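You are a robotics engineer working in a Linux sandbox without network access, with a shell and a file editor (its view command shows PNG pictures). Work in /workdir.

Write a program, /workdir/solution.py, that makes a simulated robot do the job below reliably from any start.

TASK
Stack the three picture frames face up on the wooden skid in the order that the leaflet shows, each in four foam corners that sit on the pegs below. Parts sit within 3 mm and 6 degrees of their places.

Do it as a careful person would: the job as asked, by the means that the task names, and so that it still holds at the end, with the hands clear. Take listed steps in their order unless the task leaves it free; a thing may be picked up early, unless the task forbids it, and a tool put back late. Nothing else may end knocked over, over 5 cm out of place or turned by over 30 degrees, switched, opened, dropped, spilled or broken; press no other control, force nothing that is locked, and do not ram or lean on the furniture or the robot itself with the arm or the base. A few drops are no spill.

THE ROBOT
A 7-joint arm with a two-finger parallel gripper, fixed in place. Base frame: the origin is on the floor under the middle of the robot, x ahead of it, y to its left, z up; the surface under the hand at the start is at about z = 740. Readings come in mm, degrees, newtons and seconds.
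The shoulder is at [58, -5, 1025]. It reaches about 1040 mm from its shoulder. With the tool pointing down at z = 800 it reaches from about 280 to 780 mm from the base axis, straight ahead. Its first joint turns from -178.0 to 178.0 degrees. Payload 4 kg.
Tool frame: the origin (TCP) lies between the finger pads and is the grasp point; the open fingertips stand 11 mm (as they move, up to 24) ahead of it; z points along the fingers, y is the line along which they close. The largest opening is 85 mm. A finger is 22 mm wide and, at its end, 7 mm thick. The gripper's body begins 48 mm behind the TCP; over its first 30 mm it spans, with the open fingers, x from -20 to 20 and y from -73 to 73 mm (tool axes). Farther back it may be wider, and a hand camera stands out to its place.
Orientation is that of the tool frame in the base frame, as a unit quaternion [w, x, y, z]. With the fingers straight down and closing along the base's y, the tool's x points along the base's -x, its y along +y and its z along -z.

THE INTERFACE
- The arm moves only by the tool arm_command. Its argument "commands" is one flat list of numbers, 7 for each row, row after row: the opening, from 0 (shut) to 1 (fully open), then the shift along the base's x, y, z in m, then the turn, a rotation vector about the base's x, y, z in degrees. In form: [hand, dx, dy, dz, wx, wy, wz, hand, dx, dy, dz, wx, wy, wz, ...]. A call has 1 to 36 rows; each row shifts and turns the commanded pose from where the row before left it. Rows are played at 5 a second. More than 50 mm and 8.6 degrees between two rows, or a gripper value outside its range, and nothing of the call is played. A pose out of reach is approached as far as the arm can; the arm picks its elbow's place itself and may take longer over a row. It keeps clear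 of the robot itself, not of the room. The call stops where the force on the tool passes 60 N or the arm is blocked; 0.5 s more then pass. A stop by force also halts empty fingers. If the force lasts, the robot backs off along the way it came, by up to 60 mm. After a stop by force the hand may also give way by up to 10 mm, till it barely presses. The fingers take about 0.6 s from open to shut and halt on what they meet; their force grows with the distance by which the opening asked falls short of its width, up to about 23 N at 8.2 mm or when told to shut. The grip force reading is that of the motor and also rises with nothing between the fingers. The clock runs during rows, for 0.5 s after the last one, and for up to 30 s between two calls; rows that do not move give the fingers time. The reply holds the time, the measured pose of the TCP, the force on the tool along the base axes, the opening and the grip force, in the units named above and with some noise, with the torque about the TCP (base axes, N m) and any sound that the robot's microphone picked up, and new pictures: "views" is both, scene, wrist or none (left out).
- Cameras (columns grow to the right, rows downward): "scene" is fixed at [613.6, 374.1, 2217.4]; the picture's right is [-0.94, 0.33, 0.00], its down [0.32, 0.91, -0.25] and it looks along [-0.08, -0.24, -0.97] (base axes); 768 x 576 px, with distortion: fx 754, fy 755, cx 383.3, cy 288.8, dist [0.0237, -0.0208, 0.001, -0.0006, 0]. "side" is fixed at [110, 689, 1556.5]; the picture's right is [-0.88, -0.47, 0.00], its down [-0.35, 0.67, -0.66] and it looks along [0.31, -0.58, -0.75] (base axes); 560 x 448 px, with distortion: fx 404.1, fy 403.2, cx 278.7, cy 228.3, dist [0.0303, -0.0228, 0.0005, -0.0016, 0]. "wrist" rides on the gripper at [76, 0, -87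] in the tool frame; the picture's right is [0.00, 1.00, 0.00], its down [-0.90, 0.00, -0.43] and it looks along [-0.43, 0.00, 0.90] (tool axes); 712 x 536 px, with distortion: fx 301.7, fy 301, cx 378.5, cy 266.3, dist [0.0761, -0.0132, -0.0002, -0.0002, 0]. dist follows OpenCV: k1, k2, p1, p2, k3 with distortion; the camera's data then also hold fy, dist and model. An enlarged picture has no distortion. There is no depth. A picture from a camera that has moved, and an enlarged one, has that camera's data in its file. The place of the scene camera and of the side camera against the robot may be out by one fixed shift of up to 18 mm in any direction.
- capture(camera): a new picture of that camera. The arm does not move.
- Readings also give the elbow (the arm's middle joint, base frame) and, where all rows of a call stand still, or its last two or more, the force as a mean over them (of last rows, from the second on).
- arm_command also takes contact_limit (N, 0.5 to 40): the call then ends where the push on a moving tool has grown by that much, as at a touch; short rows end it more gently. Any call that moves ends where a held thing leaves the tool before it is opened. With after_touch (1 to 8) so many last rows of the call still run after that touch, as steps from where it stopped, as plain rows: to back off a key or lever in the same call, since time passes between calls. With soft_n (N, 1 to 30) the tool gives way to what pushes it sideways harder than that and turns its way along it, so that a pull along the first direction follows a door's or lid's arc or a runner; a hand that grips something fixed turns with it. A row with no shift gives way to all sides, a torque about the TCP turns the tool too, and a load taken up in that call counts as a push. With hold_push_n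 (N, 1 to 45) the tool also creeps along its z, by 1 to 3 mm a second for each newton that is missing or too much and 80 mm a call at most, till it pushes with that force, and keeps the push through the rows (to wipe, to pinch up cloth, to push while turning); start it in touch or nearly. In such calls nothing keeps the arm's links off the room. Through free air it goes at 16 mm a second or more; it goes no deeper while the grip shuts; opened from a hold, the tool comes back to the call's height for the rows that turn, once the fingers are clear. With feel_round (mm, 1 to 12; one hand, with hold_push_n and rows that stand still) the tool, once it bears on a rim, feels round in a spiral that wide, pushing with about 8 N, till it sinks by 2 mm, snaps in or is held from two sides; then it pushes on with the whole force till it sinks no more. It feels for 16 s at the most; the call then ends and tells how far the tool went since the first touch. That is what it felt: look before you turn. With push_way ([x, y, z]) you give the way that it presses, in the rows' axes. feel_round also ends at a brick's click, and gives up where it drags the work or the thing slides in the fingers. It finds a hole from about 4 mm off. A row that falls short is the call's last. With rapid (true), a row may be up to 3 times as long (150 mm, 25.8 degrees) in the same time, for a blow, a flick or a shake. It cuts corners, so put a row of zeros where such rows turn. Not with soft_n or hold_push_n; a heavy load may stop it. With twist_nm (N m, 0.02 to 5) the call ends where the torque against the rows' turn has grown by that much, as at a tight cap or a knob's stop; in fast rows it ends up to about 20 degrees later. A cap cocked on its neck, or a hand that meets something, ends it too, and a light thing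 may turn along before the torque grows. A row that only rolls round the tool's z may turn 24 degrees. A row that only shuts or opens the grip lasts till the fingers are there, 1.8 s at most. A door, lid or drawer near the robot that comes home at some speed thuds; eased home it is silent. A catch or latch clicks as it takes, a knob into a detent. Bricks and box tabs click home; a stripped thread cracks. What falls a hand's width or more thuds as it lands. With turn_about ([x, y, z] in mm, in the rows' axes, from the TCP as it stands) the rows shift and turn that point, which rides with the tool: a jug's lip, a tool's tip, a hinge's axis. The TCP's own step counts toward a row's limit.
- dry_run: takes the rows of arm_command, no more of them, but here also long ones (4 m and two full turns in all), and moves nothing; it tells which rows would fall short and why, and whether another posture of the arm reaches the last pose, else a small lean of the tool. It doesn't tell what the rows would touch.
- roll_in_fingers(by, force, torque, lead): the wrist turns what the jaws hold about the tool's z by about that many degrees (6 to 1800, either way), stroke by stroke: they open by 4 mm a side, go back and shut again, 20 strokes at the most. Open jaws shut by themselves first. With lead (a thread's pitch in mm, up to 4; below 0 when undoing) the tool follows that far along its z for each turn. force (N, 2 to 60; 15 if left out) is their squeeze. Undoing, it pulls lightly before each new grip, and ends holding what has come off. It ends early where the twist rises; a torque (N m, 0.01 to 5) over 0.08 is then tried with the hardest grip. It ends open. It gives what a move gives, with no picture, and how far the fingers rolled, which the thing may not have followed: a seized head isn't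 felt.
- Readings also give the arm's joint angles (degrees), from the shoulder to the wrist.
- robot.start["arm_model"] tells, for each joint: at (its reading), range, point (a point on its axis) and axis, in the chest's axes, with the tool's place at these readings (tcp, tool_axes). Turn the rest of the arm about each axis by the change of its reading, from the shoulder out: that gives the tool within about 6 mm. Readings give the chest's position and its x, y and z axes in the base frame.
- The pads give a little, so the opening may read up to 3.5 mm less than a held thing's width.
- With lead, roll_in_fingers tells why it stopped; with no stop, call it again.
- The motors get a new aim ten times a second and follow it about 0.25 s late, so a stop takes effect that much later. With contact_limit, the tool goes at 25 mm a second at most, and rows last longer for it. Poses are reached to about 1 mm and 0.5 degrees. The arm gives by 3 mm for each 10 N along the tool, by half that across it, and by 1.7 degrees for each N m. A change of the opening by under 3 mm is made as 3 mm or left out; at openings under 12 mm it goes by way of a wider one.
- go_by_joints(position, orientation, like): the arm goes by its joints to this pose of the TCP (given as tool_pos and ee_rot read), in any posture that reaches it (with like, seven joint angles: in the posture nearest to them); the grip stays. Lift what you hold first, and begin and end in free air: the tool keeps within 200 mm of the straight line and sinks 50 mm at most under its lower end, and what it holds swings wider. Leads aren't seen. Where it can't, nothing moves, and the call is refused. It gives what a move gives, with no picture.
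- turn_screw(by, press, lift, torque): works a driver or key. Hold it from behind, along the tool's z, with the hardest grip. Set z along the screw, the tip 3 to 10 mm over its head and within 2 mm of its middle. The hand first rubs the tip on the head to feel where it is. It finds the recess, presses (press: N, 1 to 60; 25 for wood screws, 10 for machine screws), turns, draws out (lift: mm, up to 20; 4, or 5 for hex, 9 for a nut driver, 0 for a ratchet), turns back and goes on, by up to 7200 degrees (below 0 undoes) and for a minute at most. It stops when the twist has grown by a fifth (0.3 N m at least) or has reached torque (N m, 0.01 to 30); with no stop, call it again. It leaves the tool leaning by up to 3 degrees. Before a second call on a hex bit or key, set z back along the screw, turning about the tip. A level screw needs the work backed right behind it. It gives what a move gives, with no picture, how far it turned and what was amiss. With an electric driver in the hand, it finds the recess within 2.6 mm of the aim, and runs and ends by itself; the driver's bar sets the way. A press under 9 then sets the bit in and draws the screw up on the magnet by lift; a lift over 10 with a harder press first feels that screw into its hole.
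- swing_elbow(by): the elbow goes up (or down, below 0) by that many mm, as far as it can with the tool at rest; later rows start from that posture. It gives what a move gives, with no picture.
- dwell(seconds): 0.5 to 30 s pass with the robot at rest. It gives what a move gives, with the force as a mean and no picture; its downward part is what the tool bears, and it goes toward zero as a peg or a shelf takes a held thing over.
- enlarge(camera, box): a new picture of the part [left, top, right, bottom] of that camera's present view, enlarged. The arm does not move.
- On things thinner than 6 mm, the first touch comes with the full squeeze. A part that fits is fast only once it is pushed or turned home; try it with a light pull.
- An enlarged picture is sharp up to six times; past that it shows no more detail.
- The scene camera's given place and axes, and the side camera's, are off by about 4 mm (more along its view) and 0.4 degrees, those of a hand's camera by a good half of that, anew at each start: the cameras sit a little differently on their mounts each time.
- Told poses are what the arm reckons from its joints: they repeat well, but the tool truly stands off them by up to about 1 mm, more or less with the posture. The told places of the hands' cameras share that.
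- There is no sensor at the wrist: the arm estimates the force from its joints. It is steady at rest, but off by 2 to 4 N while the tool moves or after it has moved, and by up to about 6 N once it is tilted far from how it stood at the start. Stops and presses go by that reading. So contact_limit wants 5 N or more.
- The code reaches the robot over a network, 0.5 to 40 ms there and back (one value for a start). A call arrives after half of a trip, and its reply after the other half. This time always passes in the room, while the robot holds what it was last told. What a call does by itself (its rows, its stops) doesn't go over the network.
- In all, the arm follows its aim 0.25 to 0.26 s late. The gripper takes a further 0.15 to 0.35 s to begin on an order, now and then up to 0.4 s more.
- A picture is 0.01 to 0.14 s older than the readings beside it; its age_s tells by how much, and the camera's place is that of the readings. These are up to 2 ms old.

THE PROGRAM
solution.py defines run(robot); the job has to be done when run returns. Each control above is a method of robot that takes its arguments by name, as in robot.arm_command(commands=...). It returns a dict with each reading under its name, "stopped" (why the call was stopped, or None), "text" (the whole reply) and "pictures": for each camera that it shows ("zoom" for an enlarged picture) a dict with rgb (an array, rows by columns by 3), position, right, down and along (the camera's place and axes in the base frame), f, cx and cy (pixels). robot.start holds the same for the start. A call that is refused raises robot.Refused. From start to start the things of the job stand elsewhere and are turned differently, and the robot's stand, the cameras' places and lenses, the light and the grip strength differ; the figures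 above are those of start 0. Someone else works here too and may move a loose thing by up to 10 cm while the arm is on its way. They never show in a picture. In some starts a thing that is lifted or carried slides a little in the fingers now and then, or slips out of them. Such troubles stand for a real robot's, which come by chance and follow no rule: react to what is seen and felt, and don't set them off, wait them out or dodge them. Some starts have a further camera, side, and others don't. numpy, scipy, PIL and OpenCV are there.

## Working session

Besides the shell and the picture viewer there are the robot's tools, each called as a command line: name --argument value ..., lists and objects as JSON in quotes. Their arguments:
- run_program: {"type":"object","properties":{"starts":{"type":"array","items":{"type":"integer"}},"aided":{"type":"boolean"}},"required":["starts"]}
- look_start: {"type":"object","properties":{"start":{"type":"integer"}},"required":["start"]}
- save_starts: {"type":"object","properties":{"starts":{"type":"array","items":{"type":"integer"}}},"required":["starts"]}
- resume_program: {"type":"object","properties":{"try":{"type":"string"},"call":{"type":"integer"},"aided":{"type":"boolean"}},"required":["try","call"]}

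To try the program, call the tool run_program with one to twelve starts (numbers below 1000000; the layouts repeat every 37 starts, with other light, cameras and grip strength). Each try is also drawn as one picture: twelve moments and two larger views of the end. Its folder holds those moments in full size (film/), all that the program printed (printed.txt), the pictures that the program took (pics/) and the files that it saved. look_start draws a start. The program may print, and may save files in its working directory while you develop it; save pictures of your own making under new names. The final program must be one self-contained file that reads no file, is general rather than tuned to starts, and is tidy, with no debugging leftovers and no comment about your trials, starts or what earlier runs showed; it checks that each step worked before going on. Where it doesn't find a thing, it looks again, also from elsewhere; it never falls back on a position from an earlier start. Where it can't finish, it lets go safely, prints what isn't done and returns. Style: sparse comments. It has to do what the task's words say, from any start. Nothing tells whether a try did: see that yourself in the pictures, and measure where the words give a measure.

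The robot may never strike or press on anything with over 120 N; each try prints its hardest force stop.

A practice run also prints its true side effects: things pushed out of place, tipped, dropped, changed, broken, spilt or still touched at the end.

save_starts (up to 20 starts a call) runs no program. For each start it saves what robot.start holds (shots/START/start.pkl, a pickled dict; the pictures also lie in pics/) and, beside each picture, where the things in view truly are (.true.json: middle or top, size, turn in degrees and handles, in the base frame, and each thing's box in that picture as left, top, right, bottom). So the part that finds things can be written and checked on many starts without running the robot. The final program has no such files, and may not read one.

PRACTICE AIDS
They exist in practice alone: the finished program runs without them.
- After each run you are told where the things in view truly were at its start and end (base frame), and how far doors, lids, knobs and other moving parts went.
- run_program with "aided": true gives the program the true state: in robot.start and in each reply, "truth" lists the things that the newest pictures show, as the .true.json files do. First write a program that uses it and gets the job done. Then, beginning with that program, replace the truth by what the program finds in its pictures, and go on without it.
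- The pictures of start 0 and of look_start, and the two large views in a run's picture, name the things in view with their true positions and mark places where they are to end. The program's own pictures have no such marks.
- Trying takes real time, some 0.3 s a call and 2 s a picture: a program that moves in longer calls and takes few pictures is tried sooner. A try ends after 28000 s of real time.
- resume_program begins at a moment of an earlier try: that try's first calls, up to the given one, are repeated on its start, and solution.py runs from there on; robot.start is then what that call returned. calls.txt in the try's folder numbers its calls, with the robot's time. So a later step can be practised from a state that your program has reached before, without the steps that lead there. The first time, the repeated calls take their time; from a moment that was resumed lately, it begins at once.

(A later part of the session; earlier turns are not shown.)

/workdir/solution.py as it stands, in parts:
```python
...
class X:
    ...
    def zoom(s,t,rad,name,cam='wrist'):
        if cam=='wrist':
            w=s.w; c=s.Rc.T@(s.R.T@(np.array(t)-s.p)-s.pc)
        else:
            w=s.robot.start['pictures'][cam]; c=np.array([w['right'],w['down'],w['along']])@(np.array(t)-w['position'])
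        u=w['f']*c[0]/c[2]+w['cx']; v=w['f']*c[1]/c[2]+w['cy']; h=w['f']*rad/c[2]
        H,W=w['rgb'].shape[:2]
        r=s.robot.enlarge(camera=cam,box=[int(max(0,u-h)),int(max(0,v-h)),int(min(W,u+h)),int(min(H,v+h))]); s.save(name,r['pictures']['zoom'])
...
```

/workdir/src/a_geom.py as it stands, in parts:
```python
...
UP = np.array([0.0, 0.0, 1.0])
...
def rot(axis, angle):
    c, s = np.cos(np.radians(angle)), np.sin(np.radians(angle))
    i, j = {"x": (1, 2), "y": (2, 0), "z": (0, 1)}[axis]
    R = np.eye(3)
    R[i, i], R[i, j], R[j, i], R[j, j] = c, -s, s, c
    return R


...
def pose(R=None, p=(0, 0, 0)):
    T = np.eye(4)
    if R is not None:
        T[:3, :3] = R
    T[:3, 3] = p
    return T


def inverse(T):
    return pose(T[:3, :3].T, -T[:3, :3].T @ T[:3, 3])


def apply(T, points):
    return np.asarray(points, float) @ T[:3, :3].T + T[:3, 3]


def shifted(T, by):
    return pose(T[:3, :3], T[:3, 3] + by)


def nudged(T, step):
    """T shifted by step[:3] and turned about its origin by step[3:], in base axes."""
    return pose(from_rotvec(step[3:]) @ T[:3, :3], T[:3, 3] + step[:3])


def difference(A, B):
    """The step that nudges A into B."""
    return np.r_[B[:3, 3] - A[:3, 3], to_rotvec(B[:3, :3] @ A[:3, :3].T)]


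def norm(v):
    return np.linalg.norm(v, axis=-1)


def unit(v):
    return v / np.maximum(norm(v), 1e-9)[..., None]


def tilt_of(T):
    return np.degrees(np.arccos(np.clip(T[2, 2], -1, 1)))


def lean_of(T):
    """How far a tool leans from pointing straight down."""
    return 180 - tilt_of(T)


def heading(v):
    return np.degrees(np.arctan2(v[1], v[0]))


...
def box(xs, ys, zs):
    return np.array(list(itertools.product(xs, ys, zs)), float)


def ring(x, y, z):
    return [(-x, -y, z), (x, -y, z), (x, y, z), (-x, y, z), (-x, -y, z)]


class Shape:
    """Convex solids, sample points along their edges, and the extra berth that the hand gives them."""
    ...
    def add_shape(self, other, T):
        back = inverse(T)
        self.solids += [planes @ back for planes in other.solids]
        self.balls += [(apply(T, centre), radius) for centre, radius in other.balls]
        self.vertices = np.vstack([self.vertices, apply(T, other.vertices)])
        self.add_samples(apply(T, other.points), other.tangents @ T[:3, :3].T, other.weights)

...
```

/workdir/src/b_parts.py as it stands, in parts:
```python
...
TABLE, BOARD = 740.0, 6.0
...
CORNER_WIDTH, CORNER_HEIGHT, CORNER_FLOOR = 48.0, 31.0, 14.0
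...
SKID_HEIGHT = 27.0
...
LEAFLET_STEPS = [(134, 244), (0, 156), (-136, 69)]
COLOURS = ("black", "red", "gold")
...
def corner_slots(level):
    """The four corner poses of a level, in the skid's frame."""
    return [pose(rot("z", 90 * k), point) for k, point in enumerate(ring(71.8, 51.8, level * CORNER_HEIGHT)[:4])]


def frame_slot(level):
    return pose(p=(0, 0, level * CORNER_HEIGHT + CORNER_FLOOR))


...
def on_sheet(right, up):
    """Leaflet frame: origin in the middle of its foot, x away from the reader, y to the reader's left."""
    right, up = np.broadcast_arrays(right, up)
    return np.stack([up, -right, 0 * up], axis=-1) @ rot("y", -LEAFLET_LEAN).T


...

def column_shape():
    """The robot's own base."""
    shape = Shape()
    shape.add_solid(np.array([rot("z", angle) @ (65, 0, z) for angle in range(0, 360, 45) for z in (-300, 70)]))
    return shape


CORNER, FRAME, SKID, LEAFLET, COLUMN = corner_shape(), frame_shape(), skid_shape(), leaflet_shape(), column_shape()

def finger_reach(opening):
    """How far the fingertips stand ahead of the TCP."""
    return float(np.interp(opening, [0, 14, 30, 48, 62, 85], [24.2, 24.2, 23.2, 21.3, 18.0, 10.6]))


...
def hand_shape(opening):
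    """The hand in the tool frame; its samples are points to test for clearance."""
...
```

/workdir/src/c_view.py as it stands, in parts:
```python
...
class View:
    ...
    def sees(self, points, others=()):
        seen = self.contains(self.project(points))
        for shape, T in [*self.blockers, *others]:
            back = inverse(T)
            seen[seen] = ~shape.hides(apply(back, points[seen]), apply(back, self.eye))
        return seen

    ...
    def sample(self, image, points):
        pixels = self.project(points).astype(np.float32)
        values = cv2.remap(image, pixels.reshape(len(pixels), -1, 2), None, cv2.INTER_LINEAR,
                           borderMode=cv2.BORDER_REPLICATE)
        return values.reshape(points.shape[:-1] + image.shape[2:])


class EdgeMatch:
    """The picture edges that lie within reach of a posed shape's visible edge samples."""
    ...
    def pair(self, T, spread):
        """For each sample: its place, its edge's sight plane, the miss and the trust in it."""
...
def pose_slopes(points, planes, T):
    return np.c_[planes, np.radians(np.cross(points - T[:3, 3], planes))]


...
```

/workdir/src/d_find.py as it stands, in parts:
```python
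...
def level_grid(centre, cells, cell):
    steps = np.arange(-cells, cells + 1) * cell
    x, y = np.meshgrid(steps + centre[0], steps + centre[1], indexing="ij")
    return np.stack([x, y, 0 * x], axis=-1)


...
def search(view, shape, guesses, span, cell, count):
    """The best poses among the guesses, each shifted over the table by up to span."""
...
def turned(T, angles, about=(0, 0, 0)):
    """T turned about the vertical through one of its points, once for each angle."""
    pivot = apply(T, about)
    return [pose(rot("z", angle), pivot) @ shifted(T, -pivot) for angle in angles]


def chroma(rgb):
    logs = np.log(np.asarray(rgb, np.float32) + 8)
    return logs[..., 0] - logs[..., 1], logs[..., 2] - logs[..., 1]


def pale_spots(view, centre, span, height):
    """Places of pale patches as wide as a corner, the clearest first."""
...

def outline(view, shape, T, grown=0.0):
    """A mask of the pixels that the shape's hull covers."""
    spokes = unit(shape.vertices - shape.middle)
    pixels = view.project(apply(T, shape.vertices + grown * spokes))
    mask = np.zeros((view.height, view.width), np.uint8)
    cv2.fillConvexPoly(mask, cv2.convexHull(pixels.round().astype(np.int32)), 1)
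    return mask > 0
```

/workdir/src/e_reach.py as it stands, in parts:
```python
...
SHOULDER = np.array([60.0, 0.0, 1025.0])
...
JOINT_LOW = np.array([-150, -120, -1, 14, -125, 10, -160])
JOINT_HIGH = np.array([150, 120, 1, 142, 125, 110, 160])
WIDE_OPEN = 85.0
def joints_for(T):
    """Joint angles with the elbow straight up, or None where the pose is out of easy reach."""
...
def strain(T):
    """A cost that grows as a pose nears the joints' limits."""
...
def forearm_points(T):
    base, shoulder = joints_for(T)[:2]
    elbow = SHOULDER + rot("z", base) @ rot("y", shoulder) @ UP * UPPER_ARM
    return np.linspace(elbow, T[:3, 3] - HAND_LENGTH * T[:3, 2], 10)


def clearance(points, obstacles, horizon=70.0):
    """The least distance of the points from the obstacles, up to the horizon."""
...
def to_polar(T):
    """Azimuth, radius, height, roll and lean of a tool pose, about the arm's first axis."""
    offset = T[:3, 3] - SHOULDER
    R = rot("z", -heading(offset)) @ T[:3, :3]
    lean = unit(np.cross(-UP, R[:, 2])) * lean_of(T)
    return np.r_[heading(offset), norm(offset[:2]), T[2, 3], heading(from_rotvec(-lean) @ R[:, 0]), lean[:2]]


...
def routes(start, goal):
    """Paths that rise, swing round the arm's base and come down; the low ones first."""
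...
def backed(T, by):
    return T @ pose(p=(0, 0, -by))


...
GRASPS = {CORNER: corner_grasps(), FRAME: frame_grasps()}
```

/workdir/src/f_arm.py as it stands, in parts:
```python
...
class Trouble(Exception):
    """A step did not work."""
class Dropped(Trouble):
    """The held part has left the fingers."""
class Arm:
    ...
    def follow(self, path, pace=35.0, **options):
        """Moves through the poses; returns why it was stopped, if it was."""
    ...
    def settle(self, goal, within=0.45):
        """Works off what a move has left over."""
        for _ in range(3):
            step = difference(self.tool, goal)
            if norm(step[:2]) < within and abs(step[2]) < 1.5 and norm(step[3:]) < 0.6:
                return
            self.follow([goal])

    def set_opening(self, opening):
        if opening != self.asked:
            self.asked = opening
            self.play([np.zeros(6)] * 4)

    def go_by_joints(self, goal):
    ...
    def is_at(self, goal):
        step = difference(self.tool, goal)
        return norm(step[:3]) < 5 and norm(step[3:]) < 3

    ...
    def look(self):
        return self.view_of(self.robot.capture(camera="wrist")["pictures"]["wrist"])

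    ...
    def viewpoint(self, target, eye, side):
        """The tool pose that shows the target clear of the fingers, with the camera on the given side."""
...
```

```bash
cd /workdir; sed -i 's/JOINT_HIGH = np.array(\[150, 120, 1, 142,/JOINT_HIGH = np.array([150, 120, 1, 143,/' src/e_reach.py
python3 - <<'EOF'
p='/workdir/src/d_find.py'; s=open(p).read()
s=s[:s.index('def outline')]
s+='''def best_fit(view, shape, guesses, span, cell, others=(), slack=(10, 10, 4, 6, 6, 10)):
    """The best-supported pose near the guesses."""
    fits = [refine(view, shape, T, (2.5 * cell, 1.5 * cell, 1.5), slack, others)
            for _, T in search(view, shape, guesses, span, cell, 3)]
    return max(fits, key=lambda fit: fit.support)


def resting(shape, down, place):
    """The shape's pose with its middle over a place and its side that faces down on that level."""
    R = Rotation.align_vectors([-UP], [unit(np.array(down, float))])[0].as_matrix()
    return pose(R, [*(place - R @ shape.middle)[:2], place[2] - (shape.vertices @ R[2]).min()])


def colour_name(red, blue):
    return "red" if red > 0.35 else "gold" if blue < -0.18 else "black"


def frame_colour(view, T, others=()):
    rings = [ring(80 - inset, 60 - inset, z) for inset, z in ((4, 16.2), (11, 13.5), (15, 12.5), (19, 11.5))]
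    points = apply(T, np.vstack([np.linspace(a, b, 20) for chain in rings for a, b in zip(chain, chain[1:])]))
    points = points[view.sees(points, others)]
    if len(points) < 60:
        return None
    red, blue = chroma(view.sample(view.rgb, points))
    return colour_name(np.median(red), np.percentile(blue, 25))


def step_patch(T, right, up):
    """Points on the leaflet that cover the frame which a step adds."""
    return apply(T, on_sheet(*np.mgrid[right - 36:right + 36:0.7, up - 12:up + 12:0.7])).reshape(-1, 3)


def ink_colour(view, points):
    if view.sees(points).mean() < 0.95:
        return None
    pixels = view.sample(view.rgb, points).astype(float)
    pixels = pixels[np.argsort(pixels.min(axis=1))]
    ink, paper = pixels[:len(pixels) // 10].mean(axis=0), pixels[-len(pixels) // 4:].mean(axis=0)
    return colour_name(*chroma(220 * ink / paper)) if ink.min() < 0.75 * paper.min() else None


def fit_mount(views, tools, mount, skid):
    """The camera's pose on the hand, and the skid's, from views of the skid from several sides."""
    told, level = mount, pose(rot("z", heading(skid[:, 0])), [*skid[:2, 3], TABLE + SKID_HEIGHT])
    stiffness = np.diag(1 / np.square([30, 30, 0.3, 0.05, 0.05, 10, 3, 3, 3, 0.3, 0.3, 0.3]))
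    cameras = [inverse(tool @ mount) @ view.camera for tool, view in zip(tools, views)]
    for reach in (10, 6, 3, 1.5):
        matches = [EdgeMatch(view, SKID, skid, reach) for view in views]
        for spread in np.array([0.6, 0.5, 0.4, 0.3, 0.25, 0.2]) * reach:
            normal, pull = stiffness.copy(), stiffness @ np.r_[difference(skid, level), difference(mount, told)]
            for match, tool in zip(matches, tools):
                points, planes, misses, trust = match.pair(skid, spread)
                J = np.c_[pose_slopes(points, planes, skid),
                          -pose_slopes(points, planes, tool @ mount) @ np.kron(np.eye(2), tool[:3, :3])]
                weighted = J.T * trust * match.weights / (2 * max(spread, 0.8)) ** 2
                normal, pull = normal + weighted @ J, pull - weighted @ misses
            step = np.linalg.solve(normal, pull)
            skid, mount = nudged(skid, step[:6]), nudged(mount, step[6:])
            for view, tool, camera in zip(views, tools, cameras):
                view.camera = tool @ mount @ camera
    return mount, skid, min(match.support(skid) for match in matches)


'''
open(p,'w').write(s)
p='/workdir/src/b_parts.py'; s=open(p).read()
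s=s.replace('''def finger_reach''','''# The sides on which a part can lie, each with the number of turns that bring it upright.
RESTS = {CORNER: [((0, 0, -1), 0), ((-1, 0, 0), 1), ((0, -1, 0), 1), ((1, 0, 0), 1), ((0, 1, 0), 1),
                  ((-0.16, -0.16, 0.97), 2), ((0.37, 0.37, 0.85), 2)],
         FRAME: [((0, 0, -1), 0), ((0, 1, 0), 1), ((0, -1, 0), 1), ((1, 0, 0), 1), ((-1, 0, 0), 1), ((0, 0, 1), 2)]}


def finger_reach''').replace("column_shape()\n\n\n# The sides","column_shape()\n\n# The sides")
open(p,'w').write(s)
EOF
cat > src/g_bench.py <<'EOF'
# ---------------------------------------------------------------- the table and what is on it

class Thing:
    def __init__(self, shape, T, name):
        self.shape, self.T, self.name = shape, T, name
        self.failures = 0

    @property
    def centre(self):
        return apply(self.T, self.shape.middle)

    @property
    def bounds(self):
        return apply(self.T, self.shape.vertices)

    @property
    def posed(self):
        return self.shape, self.T


def bearing(point):
    return heading(point - SHOULDER)


def at_bearing(azimuth, radius, height):
    return SHOULDER * [1, 1, 0] + rot("z", azimuth) @ [radius, 0, height]


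def within_reach(point):
    return 170 < norm((point - SHOULDER)[:2]) < 1000


def padded(points, by):
    return (points[:, None] + box((-by, by), (-by, by), [0])).reshape(-1, 3)


class Bench:
    """Keeps track of the things on the table and moves the hand among them."""

    def __init__(self, arm):
        self.arm = arm
        self.loose, self.placed, self.ground = [], [], []
        self.stack = self.leaflet = None
        self.held, self.in_hand, self.grasp = None, None, None

    def obstacles(self, without=None):
        things = [thing for thing in (*self.loose, self.stack, self.leaflet) if thing and thing is not without]
        return [thing.posed for thing in things] + [(COLUMN, pose(p=SHOULDER))]

    def screens(self, without=None):
        """What may hide a thing from the camera."""
        return self.obstacles(without) + ([(self.held.shape, self.arm.tool @ self.in_hand)] if self.held else [])

    def named(self, name):
        return [thing for thing in self.loose if thing.name == name]

    def missing(self):
        known = [thing.name for thing in (*self.loose, *self.placed, self.stack, self.held) if thing]
        return collections.Counter(["skid", *COLOURS, *["corner"] * 12]) - collections.Counter(known)

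    def add_to_stack(self, part):
        self.placed.append(part)
        shape = Shape()
        shape.add_shape(self.stack.shape, pose())
        shape.add_shape(*part.posed)
        self.stack.shape = shape

    # ---- moving

    def room(self, tool, points, obstacles):
        if joints_for(tool) is None:
            return -np.inf
        return min(clearance(apply(tool, points), obstacles), clearance(forearm_points(tool), obstacles) - 50)

    def load_points(self):
        points = hand_shape(round(self.arm.opening)).points
        return np.vstack([points, apply(self.in_hand, self.held.shape.points[::3])]) if self.held else points

    def route(self, goal):
        points, obstacles = self.load_points(), self.obstacles()
        ends = (self.arm.tool, goal)
        margin = min(15, *(clearance(apply(tool, points), obstacles) - 1.5 for tool in ends))
        lowest = min(TABLE + 55, *(apply(tool, points)[:, 2].min() - 3 for tool in ends))
        for path in routes(*ends):
            if all(joints_for(tool) is not None for tool in path[1:]) and all(
                    self.room(tool, points, obstacles) >= margin and apply(tool, points)[:, 2].min() >= lowest
                    for tool in path[1:]):
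                return path
        raise Trouble("there is no clear way")

    def move(self, path, **options):
        stopped = self.arm.follow(path, **options)
        self.check_hold()
        return stopped

    def check_hold(self):
        if self.held and self.arm.opening < self.grasp.width - 8:
            raise Dropped(f"the {self.held.name} slipped out")

    def travel(self, goal):
        for _ in range(3):
            self.move(self.route(goal))
            arrived = self.arm.is_at(goal)
            if not arrived or abs(self.arm.joints[2]) > 20:
                self.raise_elbow()
            if self.arm.is_at(goal):
                return
        raise Trouble("the arm did not arrive")

    def raise_elbow(self):
        if self.room(self.arm.tool, self.load_points(), self.obstacles()) > 12:
            self.arm.go_by_joints(self.arm.tool)
            self.check_hold()

    def look_from(self, target, eyes, rolls=(90, -90, 45, -45, 0, 130, -130)):
        """Goes to the first viewpoint that can be reached."""
        for eye, roll in itertools.product(eyes, rolls):
            tool = self.arm.viewpoint(target, eye, bearing(eye) + roll)
            if self.room(tool, self.load_points(), self.obstacles()) > 15:
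                try:
                    self.travel(tool)
                    return True
                except Dropped:
                    raise
                except Trouble:
                    continue
        return False

    # ---- looking

    def shows(self, view, thing):
        return view.sees(padded(thing.centre[None], 0.5 * thing.shape.radius), self.screens(thing)).all()

    def scan(self, thorough=False):
        """Brings the list of things up to date from one picture."""
        view = self.arm.look()
        for thing in list(self.loose):
            if self.shows(view, thing) and search(view, thing.shape, [thing.T], 10, 2.0, 1)[0][0] < 0.25:
                self.loose.remove(thing)
        span = min(view.eye[2] - TABLE, 420)
        if not self.stack:
            self.find_skid(view, span)
        self.find_frames(view, span)
        self.find_corners(view, 1.3 * span, thorough)

    def wide_search(self, view, shape, height, span, least):
        guesses = turned(pose(p=[*view.eye[:2], height]), range(0, 180, 3))
        for score, T in search(view, shape, guesses, span, 3.0, 4):
            if score > least and within_reach(T[:3, 3]):
                yield refine(view, shape, T, (8, 4, 2), (10, 10, 3, 2, 2, 5)).T

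    def find_skid(self, view, span):
        for T in self.wide_search(view, SKID, TABLE + SKID_HEIGHT, span, 0.5):
            close = self.arm.zoom(padded(apply(T, SKID.vertices), 10))
            fit = refine(close, SKID, T, (8, 4, 2, 1.5), (10, 10, 4, 1, 1, 5))
            if fit.support > 0.55 and fit.share > 0.6:
                self.stack = Thing(SKID, fit.T, "skid")
                self.ground += list(self.stack.bounds[:8, :2])
                return

    def find_frames(self, view, span):
        for T in self.wide_search(view, FRAME, TABLE + BOARD, span, 0.62):
            on_stack = self.stack and norm((T - self.stack.T)[:2, 3]) < 60
            known = any(norm((T - thing.T)[:2, 3]) < 15 for thing in self.loose if thing.shape is FRAME)
            colour = None if on_stack or known else frame_colour(view, T)
            if colour and colour not in [part.name for part in self.placed]:
                self.loose = [thing for thing in self.loose if thing.name != colour]
                self.add(Thing(FRAME, T, colour))

    def find_corners(self, view, span, thorough):
        for spot in pale_spots(view, view.eye, span, TABLE + 23):
            if not within_reach(spot) or self.is_taken(spot, 32) or not view.sees(spot[None], self.screens())[0]:
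                continue
            guesses = turned(pose(p=[*spot[:2], TABLE + BOARD / 2]), range(0, 360, 10))
            score, T = search(view, CORNER, guesses, 26, 2.0, 1)[0]
            if score > 0.45 and not self.is_taken(T[:3, 3], 40):
                self.add(Thing(CORNER, refine(view, CORNER, T, (5, 3, 2), (10, 10, 3, 4, 4, 10)).T, "corner"))
            elif thorough and score > 0.2:
                self.inspect(spot)

    def inspect(self, spot):
        """Looks closely for a corner that lies on any of its sides."""
        view = self.arm.zoom(padded(spot[None], 60))
        place = np.array([*spot[:2], TABLE + BOARD / 2])
        guesses = [T for down, _ in RESTS[CORNER]
                   for T in turned(resting(CORNER, down, place), range(0, 360, 10), CORNER.middle)]
        fit = best_fit(view, CORNER, guesses, 26, 2.0, self.screens())
        if fit.support > 0.6 and fit.share > 0.35 and not self.is_taken(apply(fit.T, CORNER.middle), 30):
            self.add(Thing(CORNER, fit.T, "corner"))

    def is_taken(self, point, within):
        return any(norm((thing.centre - point)[:2]) < within for thing in self.named("corner"))

    def add(self, thing):
        self.loose.append(thing)
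        self.ground.append(thing.centre[:2])

    def survey(self):
        """Sweeps over the table, again and from other places, till nothing is missing."""
        for sweep, (radius, height, rolls) in enumerate(((480, 1150, (90, 60)), (600, 1150, (-90, -60)),
                                                         (380, 1150, (60, 90)), (680, 1130, (0, 30)))):
            bearings = list(np.arange(-120, 121, 24) + 8 * sweep)
            while self.missing():
                here = bearing(self.arm.tool[:3, 3])
                known = [bearing(point) for point in np.c_[self.ground, np.zeros(len(self.ground))]] or [here]
                beyond = 30 + 10 * sweep
                ahead = [a for a in bearings if min(known) - beyond < a < max(known) + beyond]
                if not ahead:
                    break
                azimuth = min(ahead, key=lambda a: abs(a - here))
                bearings.remove(azimuth)
                eye = at_bearing(azimuth, radius, height)
                if self.look_from(at_bearing(azimuth, radius + 40 * sweep, TABLE), [eye], rolls):
                    self.scan(thorough=sweep > 0)

    def calibrate(self):
        """Finds how the camera really sits on the hand."""
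        views, tools = [], []
        centre = self.stack.T[:3, 3]
        for roll in (90, 0, -90):
            eyes = [centre + at_bearing(bearing(centre), -back, 330) - SHOULDER * [1, 1, 0] for back in (0, 60, 120)]
            if self.look_from(centre, eyes, (roll,)):
                views.append(self.arm.zoom(padded(self.stack.bounds, 15)))
                tools.append(self.arm.tool)
        if len(views) > 1:
            mount, skid, support = fit_mount(views, tools, self.arm.mount, self.stack.T)
            if support > 0.55:
                self.arm.mount, self.stack.T = mount, skid
                return True
        return False

    def read_leaflet(self):
        """The frames' colours from the bottom up."""
        behind = bearing(self.stack.T[:3, 3])
        for turn, height in itertools.product((0, 20, -20, 45, -45), (1210, 1270)):
            azimuth = behind + turn
            target = self.leaflet.centre if self.leaflet else at_bearing(azimuth, 760, TABLE + 130)
            if not self.look_from(target, [at_bearing(azimuth, radius, height) for radius in (370, 420)]):
                continue
            view = self.arm.look()
            facing = pose(rot("z", azimuth), at_bearing(azimuth, 700, TABLE))
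            guesses = turned(facing, sorted(np.arange(-50, 51, 2.5), key=abs))
            T = search(view, LEAFLET, guesses, 240, 6.0, 1)[0][1]
            fit = refine(view, LEAFLET, T, (16, 8, 4, 2), (20, 20, 3, 0.5, 1, 5), axes=T[:3, :3])
            if fit.support < 0.6 or fit.share < 0.6:
                continue
            self.leaflet = Thing(LEAFLET, fit.T, "leaflet")
            patches = [step_patch(fit.T, *step) for step in LEAFLET_STEPS]
            close = self.arm.zoom(np.vstack(patches))
            order = [ink_colour(close, patch) for patch in patches]
            if set(order) == set(COLOURS):
                return order
        raise Trouble("the leaflet could not be read")

    def locate(self, thing):
        """Measures a loose thing from close by."""
        view = self.arm.zoom(padded(thing.bounds, 15))
        turns = range(0, 360, 10) if thing.shape is CORNER else range(-15, 16, 3)
        fit = best_fit(view, thing.shape, turned(thing.T, turns, thing.shape.middle), 16, 2.0, self.screens(thing))
        if fit.support < 0.5:
            self.loose.remove(thing)
            raise Trouble(f"the {thing.name} is not where it was")
        thing.T = fit.T

    def measure_held(self, view):
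        """Updates the held part's pose in the hand; returns how far it had slid."""
        shape, tool = self.held.shape, self.arm.tool
        before = tool @ self.in_hand
        slack = (6, 2, 6, 2, 8, 2)
        fit = refine(view, shape, before, (4, 2, 1), slack, axes=tool[:3, :3])
        if fit.support < 0.55:
            grip = pose(p=(0, 0, finger_reach(self.grasp.width) - 11))
            slides = [tool @ grip @ pose(rot("y", angle), (x, 0, z)) @ inverse(grip) @ self.in_hand
                      for angle in (0, -12, 12, -25, 25) for x in (0, -7, 7) for z in (0, 7)]
            fit = max((refine(view, shape, T, (5, 3, 1), slack, axes=tool[:3, :3]) for T in slides),
                      key=lambda fit: fit.support)
        if fit.support < 0.4:
            raise Trouble(f"the {self.held.name} cannot be made out in the hand")
        self.in_hand = inverse(tool) @ fit.T
        return norm(apply(fit.T, shape.vertices) - apply(before, shape.vertices)).max()

    def measure_stack(self, view):
        fit = refine(view, self.stack.shape, self.stack.T, (5, 2.5, 1.5), (6, 6, 1, 0.2, 0.2, 3),
                     self.screens(self.stack))
        if fit.support < 0.35:
            raise Trouble("the skid is not where it was")
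        self.stack.T = fit.T


EOF
cat > src/h_job.py <<'EOF'
# ---------------------------------------------------------------- the job

APPROACH, LIFT, HOVER = 70.0, 60.0, 54.0
TOUCH = 6.0
STEEPEST = 58.0

Plan = collections.namedtuple("Plan", "grasp tool slot")


def hover_over(seat, in_hand, shape):
    """The tool pose from which one picture shows both the held part and its seat."""
    tool = seat @ inverse(in_hand)
    return shifted(tool, HOVER * UP - (45 if shape is CORNER else 25) * unit(tool[:3, 0] * [1, 1, 0]))


def turns_needed(shape, T):
    return min(RESTS[shape], key=lambda rest: T[2, :3] @ unit(np.array(rest[0], float)))[1]


def next_rest(shape, in_hand, width):
    """The best side on which the hand can set down a part that it holds like this."""
    for down, turns in RESTS[shape]:
        tool = resting(shape, down, np.zeros(3)) @ inverse(in_hand)
        if lean_of(tool) <= STEEPEST and apply(tool, hand_shape(round(width)).points)[:, 2].min() > 0:
            return down, turns
    return None, np.inf


class Job(Bench):
    def options(self, thing, slots):
        """Grasps within reach, the best first; a grasp without a slot needs a second one after it."""
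        found = []
        turns = turns_needed(*thing.posed)
        for grasp in GRASPS[thing.shape]:
            tool = thing.T @ grasp.tool
            if lean_of(tool) > STEEPEST:
                continue
            cost = strain(tool)
            if cost < np.inf:
                cost += strain(backed(tool, APPROACH)) + strain(shifted(tool, LIFT * UP))
            if cost == np.inf:
                continue
            cost += grasp.cost + lean_of(tool) / 6 + norm(difference(self.arm.tool, tool)[3:]) / 120
            in_hand = inverse(grasp.tool)
            if lean_of(grasp.tool) <= 21:
                for slot in slots:
                    seat = self.stack.T @ slot
                    total = cost + strain(seat @ grasp.tool) + strain(hover_over(seat, in_hand, thing.shape))
                    found.append((total, Plan(grasp, tool, slot)))
            after = next_rest(thing.shape, in_hand, grasp.width)[1]
            if after < max(turns, 1):
                found.append((cost + 20 + 20 * after, Plan(grasp, tool, None)))
        return [plan for cost, plan in sorted(found, key=lambda item: item[0]) if cost < np.inf]

    def is_clear(self, thing, plan):
        grasp, tool, slot = plan
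        wide, shut = hand_shape(round(grasp.opening)).points, hand_shape(round(grasp.width)).points
        if apply(tool, shut)[:, 2].min() < thing.bounds[:, 2].min() + 1.5:
            return False
        if min(self.room(backed(tool, by), wide, self.obstacles()) for by in (0, 25, APPROACH)) < 2.5:
            return False
        if slot is None:
            return True
        seat, others = self.stack.T @ slot, self.obstacles(thing)
        return (self.room(seat @ grasp.tool, wide, others) > 2
                and self.room(hover_over(seat, inverse(grasp.tool), thing.shape), shut, others) > 8)

    def plan(self, thing, slots):
        return next((plan for plan in self.options(thing, slots) if self.is_clear(thing, plan)), None)

    def choose(self, name, slots):
        if not self.named(name):
            self.survey()
        things = sorted(self.named(name), key=lambda thing: (thing.failures, norm(thing.centre - self.stack.centre)))
        for thing in things:
            plan = self.plan(thing, slots)
            if plan:
                return thing, plan
        self.loose = [thing for thing in self.loose if thing not in things]
        raise Trouble(f"no {name} can be taken")

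    def fetch(self, name, slots):
        """Picks up a part; returns the slot that it is held for, if any."""
        thing, plan = self.choose(name, slots)
        thing.failures += 1
        for _ in range(4):
            self.arm.set_opening(plan.grasp.opening)
            self.travel(backed(plan.tool, APPROACH))
            self.scan()
            if thing not in self.loose:
                raise Trouble(f"the {name} is not where it was")
            self.locate(thing)
            plan = self.plan(thing, slots)
            if not plan:
                break
            step = difference(self.arm.tool, backed(plan.tool, APPROACH))
            if norm(step[:3]) < 30 and norm(step[3:]) < 20:
                self.take(thing, plan)
                return plan.slot
        raise Trouble(f"the {name} cannot be taken as it lies")

    def take(self, thing, plan):
        grasp, tool, _ = plan
        self.arm.asked = grasp.opening
        self.move([backed(tool, APPROACH)])
        self.move([tool], pace=5, contact_limit=TOUCH)
        if norm(difference(self.arm.tool, tool)[:3]) < 5:
            self.arm.set_opening(0)
            if -4.5 < self.arm.opening - grasp.width < 3:
                self.loose.remove(thing)
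                self.held, self.grasp, self.in_hand = thing, grasp, inverse(grasp.tool)
                self.move([shifted(self.arm.tool, LIFT * UP)], pace=20)
                return
            self.arm.set_opening(grasp.opening)
        self.move([backed(self.arm.tool, APPROACH)], pace=20)
        raise Trouble(f"the grip on the {thing.name} failed")

    def held_bounds(self):
        return apply(self.arm.tool @ self.in_hand, self.held.shape.vertices)

    def find_seat(self, slot):
        """Measures the held part and what it is to sit on; returns its pose when seated."""
        shape = self.held.shape
        wide = self.arm.look()
        close = wide if shape is FRAME else self.arm.zoom(
            padded(np.vstack([self.held_bounds(), apply(self.stack.T @ slot, shape.vertices)]), 8))
        self.measure_held(close)
        self.measure_stack(wide)
        if shape is FRAME:
            return self.stack.T @ slot
        below = Thing(SKID, pose(), "skid") if slot[2, 3] == 0 else Thing(CORNER, shifted(slot, -CORNER_HEIGHT * UP), "")
        fit = refine(close, below.shape, self.stack.T @ below.T, (2, 1), (1.5, 1.5, 0.7, 0.2, 0.2, 1),
                     self.screens())
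        return (fit.T @ inverse(below.T) if fit.support > 0.4 else self.stack.T) @ slot

    def insert(self, slot):
        """Seats the held part; returns the tool pose from which it was lined up."""
        for _ in range(5):
            hover = hover_over(self.stack.T @ slot, self.in_hand, self.held.shape)
            self.travel(hover)
            seat = self.find_seat(slot)
            step = difference(hover, hover_over(seat, self.in_hand, self.held.shape))
            if norm(step[:3]) > 12 or norm(step[3:]) > 8:
                continue
            if self.press_home(seat):
                return hover, seat
            self.move([shifted(self.arm.tool, UP * (hover - self.arm.tool)[2, 3])], pace=20)
        raise Trouble(f"the {self.held.name} does not go into its place")

    def press_home(self, seat):
        above = 12 if self.held.shape is CORNER else 28
        goal = seat @ inverse(self.in_hand)
        self.move([shifted(goal, HOVER * UP), shifted(goal, above * UP)], pace=20)
        self.arm.settle(shifted(goal, above * UP))
        self.check_hold()
        slid = self.measure_held(self.arm.zoom(padded(self.held_bounds(), 8)))
        if slid > 3:
            return False
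        if slid > 0.8:
            goal = seat @ inverse(self.in_hand)
            self.arm.settle(shifted(goal, above * UP))
        self.move([shifted(self.arm.tool, -UP * ((self.arm.tool - goal)[2, 3] + 3))], pace=3, contact_limit=TOUCH)
        return (self.arm.tool - goal)[2, 3] < 2

    def let_go(self):
        part, self.held = self.held, None
        part.T = self.arm.tool @ self.in_hand
        self.arm.set_opening(self.grasp.opening)
        self.arm.follow([backed(self.arm.tool, HOVER)], pace=15)
        self.loose.append(part)
        return part

    def put(self, slot):
        hover, seat = self.insert(slot)
        part = self.let_go()
        self.move([hover])
        view = self.arm.zoom(padded(apply(seat, part.shape.vertices), 10))
        fit = refine(view, part.shape, seat, (4, 2, 1), (4, 4, 4, 4, 4, 4), self.screens(part))
        off = apply(fit.T, part.shape.vertices) - apply(seat, part.shape.vertices)
        if fit.support < 0.4 or norm(off).max() > 3:
            raise Trouble(f"the {part.name} does not sit in its place")
        self.loose.remove(part)
        self.add_to_stack(Thing(part.shape, slot, part.name))

    def free_places(self):
        """Spots on the table, well away from everything; the handiest first."""
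        hull = ConvexHull(self.ground).equations
        grid = level_grid(self.stack.centre, 24, 25.0).reshape(-1, 3)
        grid = grid[(grid[:, :2] @ hull[:, :2].T + hull[:, 2]).max(axis=1) < -25] + UP * (TABLE + BOARD / 2)
        cost = norm(grid - self.arm.tool[:3, 3]) + 3 * np.abs(norm((grid - SHOULDER)[:, :2]) - 540)
        return [spot for spot in grid[np.argsort(cost)] if clearance(spot[None], self.obstacles(), 100) > 55]

    def resting_place(self):
        shape = self.held.shape
        down = next_rest(shape, self.in_hand, self.grasp.width)[0]
        if down is None:
            down = -(self.arm.tool @ self.in_hand)[2, :3]
        wide = hand_shape(round(self.grasp.opening)).points
        for spot in self.free_places():
            tools = [T @ inverse(self.in_hand)
                     for T in turned(resting(shape, down, spot), range(0, 360, 15), shape.middle)]
            costs = [strain(tool) + strain(shifted(tool, LIFT * UP)) + strain(backed(tool, HOVER))
                     + norm(difference(self.arm.tool, tool)[3:]) / 200 for tool in tools]
            for index in np.argsort(costs)[:6]:
                tool = tools[index]
                if (costs[index] < 2 and clearance(apply(tool @ self.in_hand, shape.points), self.obstacles()) > 25
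                        and min(self.room(backed(tool, by), wide, self.obstacles()) for by in (0, HOVER)) > 10):
                    return tool
        raise Trouble("there is no free place on the table")

    def set_down(self):
        """Puts the held part on a free spot."""
        for _ in range(3):
            tool = self.resting_place()
            self.travel(shifted(tool, LIFT * UP))
            known = len(self.loose)
            self.scan()
            if self.measure_held(self.arm.look()) < 4 and len(self.loose) <= known:
                break
        self.move([shifted(tool, -8 * UP)], pace=5, contact_limit=TOUCH)
        self.let_go().failures = -1

    def fill(self, name, slots):
        """Gets one part into its place, whatever goes wrong on the way."""
        for _ in range(12):
            try:
                if self.held:
                    self.set_down()
                slot = self.fetch(name, slots)
                if slot is not None:
                    return self.put(slot)
            except Dropped as trouble:
                print(f"Looking again: {trouble}.")
                self.held = None
                self.arm.set_opening(WIDE_OPEN)
                self.survey()
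            except Trouble as trouble:
                print(f"Trying again: {trouble}.")
        raise Trouble(f"a {name} could not be placed")

    def work(self):
        here = bearing(self.arm.tool[:3, 3])
        self.arm.follow([shifted(self.arm.tool, UP * max(0, 1070 - self.arm.tool[2, 3]))])
        self.arm.go_by_joints(self.arm.viewpoint(at_bearing(here, 480, TABLE), at_bearing(here, 480, 1150), here + 90))
        self.survey()
        if not self.stack:
            raise Trouble("the skid was not found")
        order = self.read_leaflet()
        self.calibrate()
        for level, colour in enumerate(order):
            for slot in corner_slots(level):
                self.fill("corner", [slot])
            self.fill(colour, turned(frame_slot(level), (0, 180)))
        centre = self.stack.centre
        self.look_from(centre, [centre + UP * 330])


def run(robot):
    job = Job(Arm(robot))
    try:
        job.work()
        print("Done.")
    except Trouble as trouble:
        print(f"Not done: {trouble}.")
EOF
cat > hooks.py <<'EOF'


# ================================================================ DEV HOOKS
import time, pickle, traceback, sys
np.set_printoptions(suppress=True, precision=1, linewidth=200)
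_log = None
_S = {"n": 0, "arm": None, "calls": 0, "t0": time.time(), "clock": 0}
def L(*a):
    global _log
    if _log is None: _log = open("log.txt", "w")
    print(f"[{_S['calls']:3d} {_S['clock']:6.1f} {time.process_time():5.0f}]", *a, file=_log, flush=True)
def ps(T): return f"{T[:3,3]} yaw {heading(T[:,0]):.1f} tilt {tilt_of(T):.1f}"
class _Robot:
    def __init__(s, r): s.r = r; s.start = r.start; s.Refused = r.Refused
    def __getattr__(s, name):
        f = getattr(s.r, name)
        def call(**k):
            try: out = f(**k)
            except s.r.Refused as e:
                L("REFUSED", name, e); raise
            _S["calls"] += 1; _S["clock"] = out.get("clock", _S["clock"])
            if name not in ("capture", "enlarge"):
                extra = [l for l in out["text"].split("\n") if l and not any(l.startswith(x) for x in ("clock", "tool_pos", "ee_rot", "contact_f", "wrist_t", "opening", "grip_f", "joint a", "elbow", "chest", "mean f"))]
                L("  .", name[:5], len(k.get("commands", [])) // 7, np.array(out["tool_pos"]), "F", out["contact_force"], "op", out["opening"], np.array(out["joint angles"]).round().astype(int), " | ".join(extra)[:170])
            return out
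        return call
_view_of = Arm.view_of
def view_of(s, picture):
    v = _view_of(s, picture); _S["n"] += 1; v.n = _S["n"]
    pic = {k: x for k, x in picture.items() if k != "rgb"}
    pic["png"] = cv2.imencode(".png", v.rgb, [cv2.IMWRITE_PNG_COMPRESSION, 3])[1] if SAVE_PNG else cv2.imencode(".jpg", v.rgb, [cv2.IMWRITE_JPEG_QUALITY, 95, cv2.IMWRITE_JPEG_SAMPLING_FACTOR, cv2.IMWRITE_JPEG_SAMPLING_FACTOR_444])[1]
    j = _S.get("job")
    st = dict(loose=[(t.name, t.T) for t in j.loose], placed=[(t.name, t.T) for t in j.placed], stack=j.stack and j.stack.T, leaflet=j.leaflet and j.leaflet.T, held=j.held and j.held.name, in_hand=j.in_hand, width=j.grasp and j.grasp.width)
    pickle.dump(dict(pic=pic, camera=v.camera, tool=s.tool, opening=s.opening, mount=s.mount, state=st, call=_S["calls"]), open(f"v{v.n:03d}.pkl", "wb"))
    return v
Arm.view_of = view_of
SAVE_PNG = False
_refine = refine
def refine(view, shape, T, *a, **k):
    F = _refine(view, shape, T, *a, **k)
    who = sys._getframe(1).f_code.co_name
    if who not in ("<listcomp>", "<genexpr>", "best_fit"):
        L("   fit", who, "v", view.n, f"sup {F.support:.2f} share {F.share:.2f}", ps(F.T), "d", difference(T, F.T))
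    return F
_best_fit = best_fit
def best_fit(view, shape, guesses, *a, **k):
    F = _best_fit(view, shape, guesses, *a, **k)
    L("   best", sys._getframe(1).f_code.co_name, "v", view.n, f"sup {F.support:.2f} share {F.share:.2f}", ps(F.T))
    return F
_fit_mount = fit_mount
def fit_mount(views, tools, mount, skid):
    r = _fit_mount(views, tools, mount, skid); L("   mount", np.round(difference(mount, r[0]), 2).tolist(), ps(r[1]), round(r[2], 2)); return r
def _show(x):
    if isinstance(x, Thing): return f"<{x.name} {ps(x.T)}>"
    if isinstance(x, Plan): return f"<plan w{x.grasp.width} o{x.grasp.opening} c{x.grasp.cost:.1f} lean {lean_of(x.tool):.0f} roll {to_polar(x.tool)[3]:.0f} slot {None if x.slot is None else x.slot[:3,3]}>"
    if isinstance(x, np.ndarray): return ps(x) if x.shape == (4, 4) else str(x)
    if isinstance(x, (list, tuple)): return "[" + ", ".join(_show(y) for y in x[:3]) + "]"
    if isinstance(x, View): return f"v{x.n}"
    return str(x)
def _wrap(cls, name):
    f = getattr(cls, name)
    def g(s, *a, **k):
        L(">", name, *[_show(x) for x in a])
        try: r = f(s, *a, **k)
        except Trouble as e:
            L("! TROUBLE in", name, e); raise
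        if r is not None: L("<", name, _show(r))
        if name in ("scan", "survey"): L("  missing", dict(s.missing()))
        return r
    setattr(cls, name, g)
for _n in "survey scan calibrate read_leaflet fill choose take put set_down press_home let_go inspect find_stack recover look_for".split():
    if hasattr(Job, _n): _wrap(Job, _n)
_init = Job.__init__
def init(s, *a):
    _init(s, *a); _S["job"] = s
Job.__init__ = init
_run = run
def run(robot):
    try: _run(_Robot(robot))
    except Exception:
        L(traceback.format_exc()); print(traceback.format_exc()[-1500:])
    print("calls", _S["calls"], "clock", _S["clock"], "cpu", round(time.process_time()), "real", round(time.time() - _S["t0"]))
EOF
cat > build.sh <<'EOF'
#!/bin/bash
cd /workdir
cat src/*.py > solution.py
[ "$1" = final ] || cat hooks.py >> solution.py
python3 -c "import ast;ast.parse(open('solution.py').read())" && wc -l solution.py
EOF
chmod +x build.sh; for f in src/a_geom.py src/b_parts.py src/c_view.py; do tail -c 60 $f | od -c | tail -3; done; ./build.sh
```

```text
0000040       i   n       s   e   l   f   .   s   o   l   i   d   s   ]
0000060   ,       a   x   i   s   =   0   )  \n  \n  \n
0000074
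0000040                   r   e   t   u   r   n       l   a   t   t   i
0000060   c   e   [   o   u   t   e   r   ]  \n  \n  \n
0000074
0000040   .   s   u   p   p   o   r   t   (   T   )   ,       m   a   t
0000060   c   h   .   s   h   a   r   e   )  \n  \n  \n
0000074
1449 solution.py
```

run_program --starts '[0]'

```text
start 0: the program ran to its end; ended at 631 s after 415 calls; force stops 0; side effects: none; picture: runs/005_start0/film.png
truly, at the start (base frame, mm): wooden skid middle [469.0, 17.0, 757.0], turned -92.0 degrees; foam stacking corner middle [330.0, 92.0, 759.0], turned 53.0 degrees; foam stacking corner middle [492.0, -493.0, 759.0], turned 101.0 degrees; foam stacking corner middle [616.0, 37.0, 759.0], turned -174.0 degrees; foam stacking corner middle [358.0, -261.0, 765.0], turned -9.0 degrees; black picture frame middle [382.0, 247.0, 754.0], turned 3.0 degrees; foam stacking corner middle [324.0, -59.0, 759.0], turned 119.0 degrees; foam stacking corner middle [429.0, -245.0, 765.0], turned -90.0 degrees; foam stacking corner middle [508.0, -247.0, 765.0], turned -93.0 degrees; foam stacking corner middle [476.0, -165.0, 765.0], turned 11.0 degrees; red picture frame middle [567.0, 391.0, 754.0], turned -161.0 degrees; foam stacking corner middle [367.0, -157.0, 765.0], turned -41.0 degrees; foam stacking corner middle [596.0, -292.0, 765.0], turned -13.0 degrees; foam stacking corner middle [317.0, -380.0, 763.0], turned -101.0 degrees; foam stacking corner middle [684.0, -423.0, 759.0], turned -31.0 degrees; gold picture frame middle [380.0, 434.0, 754.0], turned 86.0 degrees
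truly, at the end (base frame, mm): wooden skid middle [469.0, 16.0, 757.0], turned -93.0 degrees; foam stacking corner middle [524.0, 86.0, 786.0], turned 177.0 degrees; foam stacking corner middle [415.0, -53.0, 848.0], turned -2.0 degrees; foam stacking corner middle [518.0, -58.0, 786.0], turned 87.0 degrees; foam stacking corner middle [415.0, -53.0, 817.0], turned -3.0 degrees; black picture frame middle [470.0, 16.0, 789.0], turned 88.0 degrees; foam stacking corner middle [420.0, 89.0, 786.0], turned -92.0 degrees; foam stacking corner middle [525.0, 86.0, 817.0], turned 177.0 degrees; foam stacking corner middle [421.0, 90.0, 817.0], turned -92.0 degrees; foam stacking corner middle [414.0, -53.0, 786.0], turned -3.0 degrees; red picture frame middle [470.0, 16.0, 820.0], turned -93.0 degrees; foam stacking corner middle [519.0, -58.0, 817.0], turned 87.0 degrees; foam stacking corner middle [519.0, -57.0, 848.0], turned 87.0 degrees; foam stacking corner middle [525.0, 86.0, 848.0], turned 177.0 degrees; foam stacking corner middle [421.0, 90.0, 848.0], turned -92.0 degrees; gold picture frame middle [471.0, 17.0, 851.0], turned 88.0 degrees
Trying again: the corner is not where it was.
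Trying again: the corner is not where it was.
Trying again: there is no clear way.
Done.
calls 415 clock 631.0 cpu 52 real 1152
```

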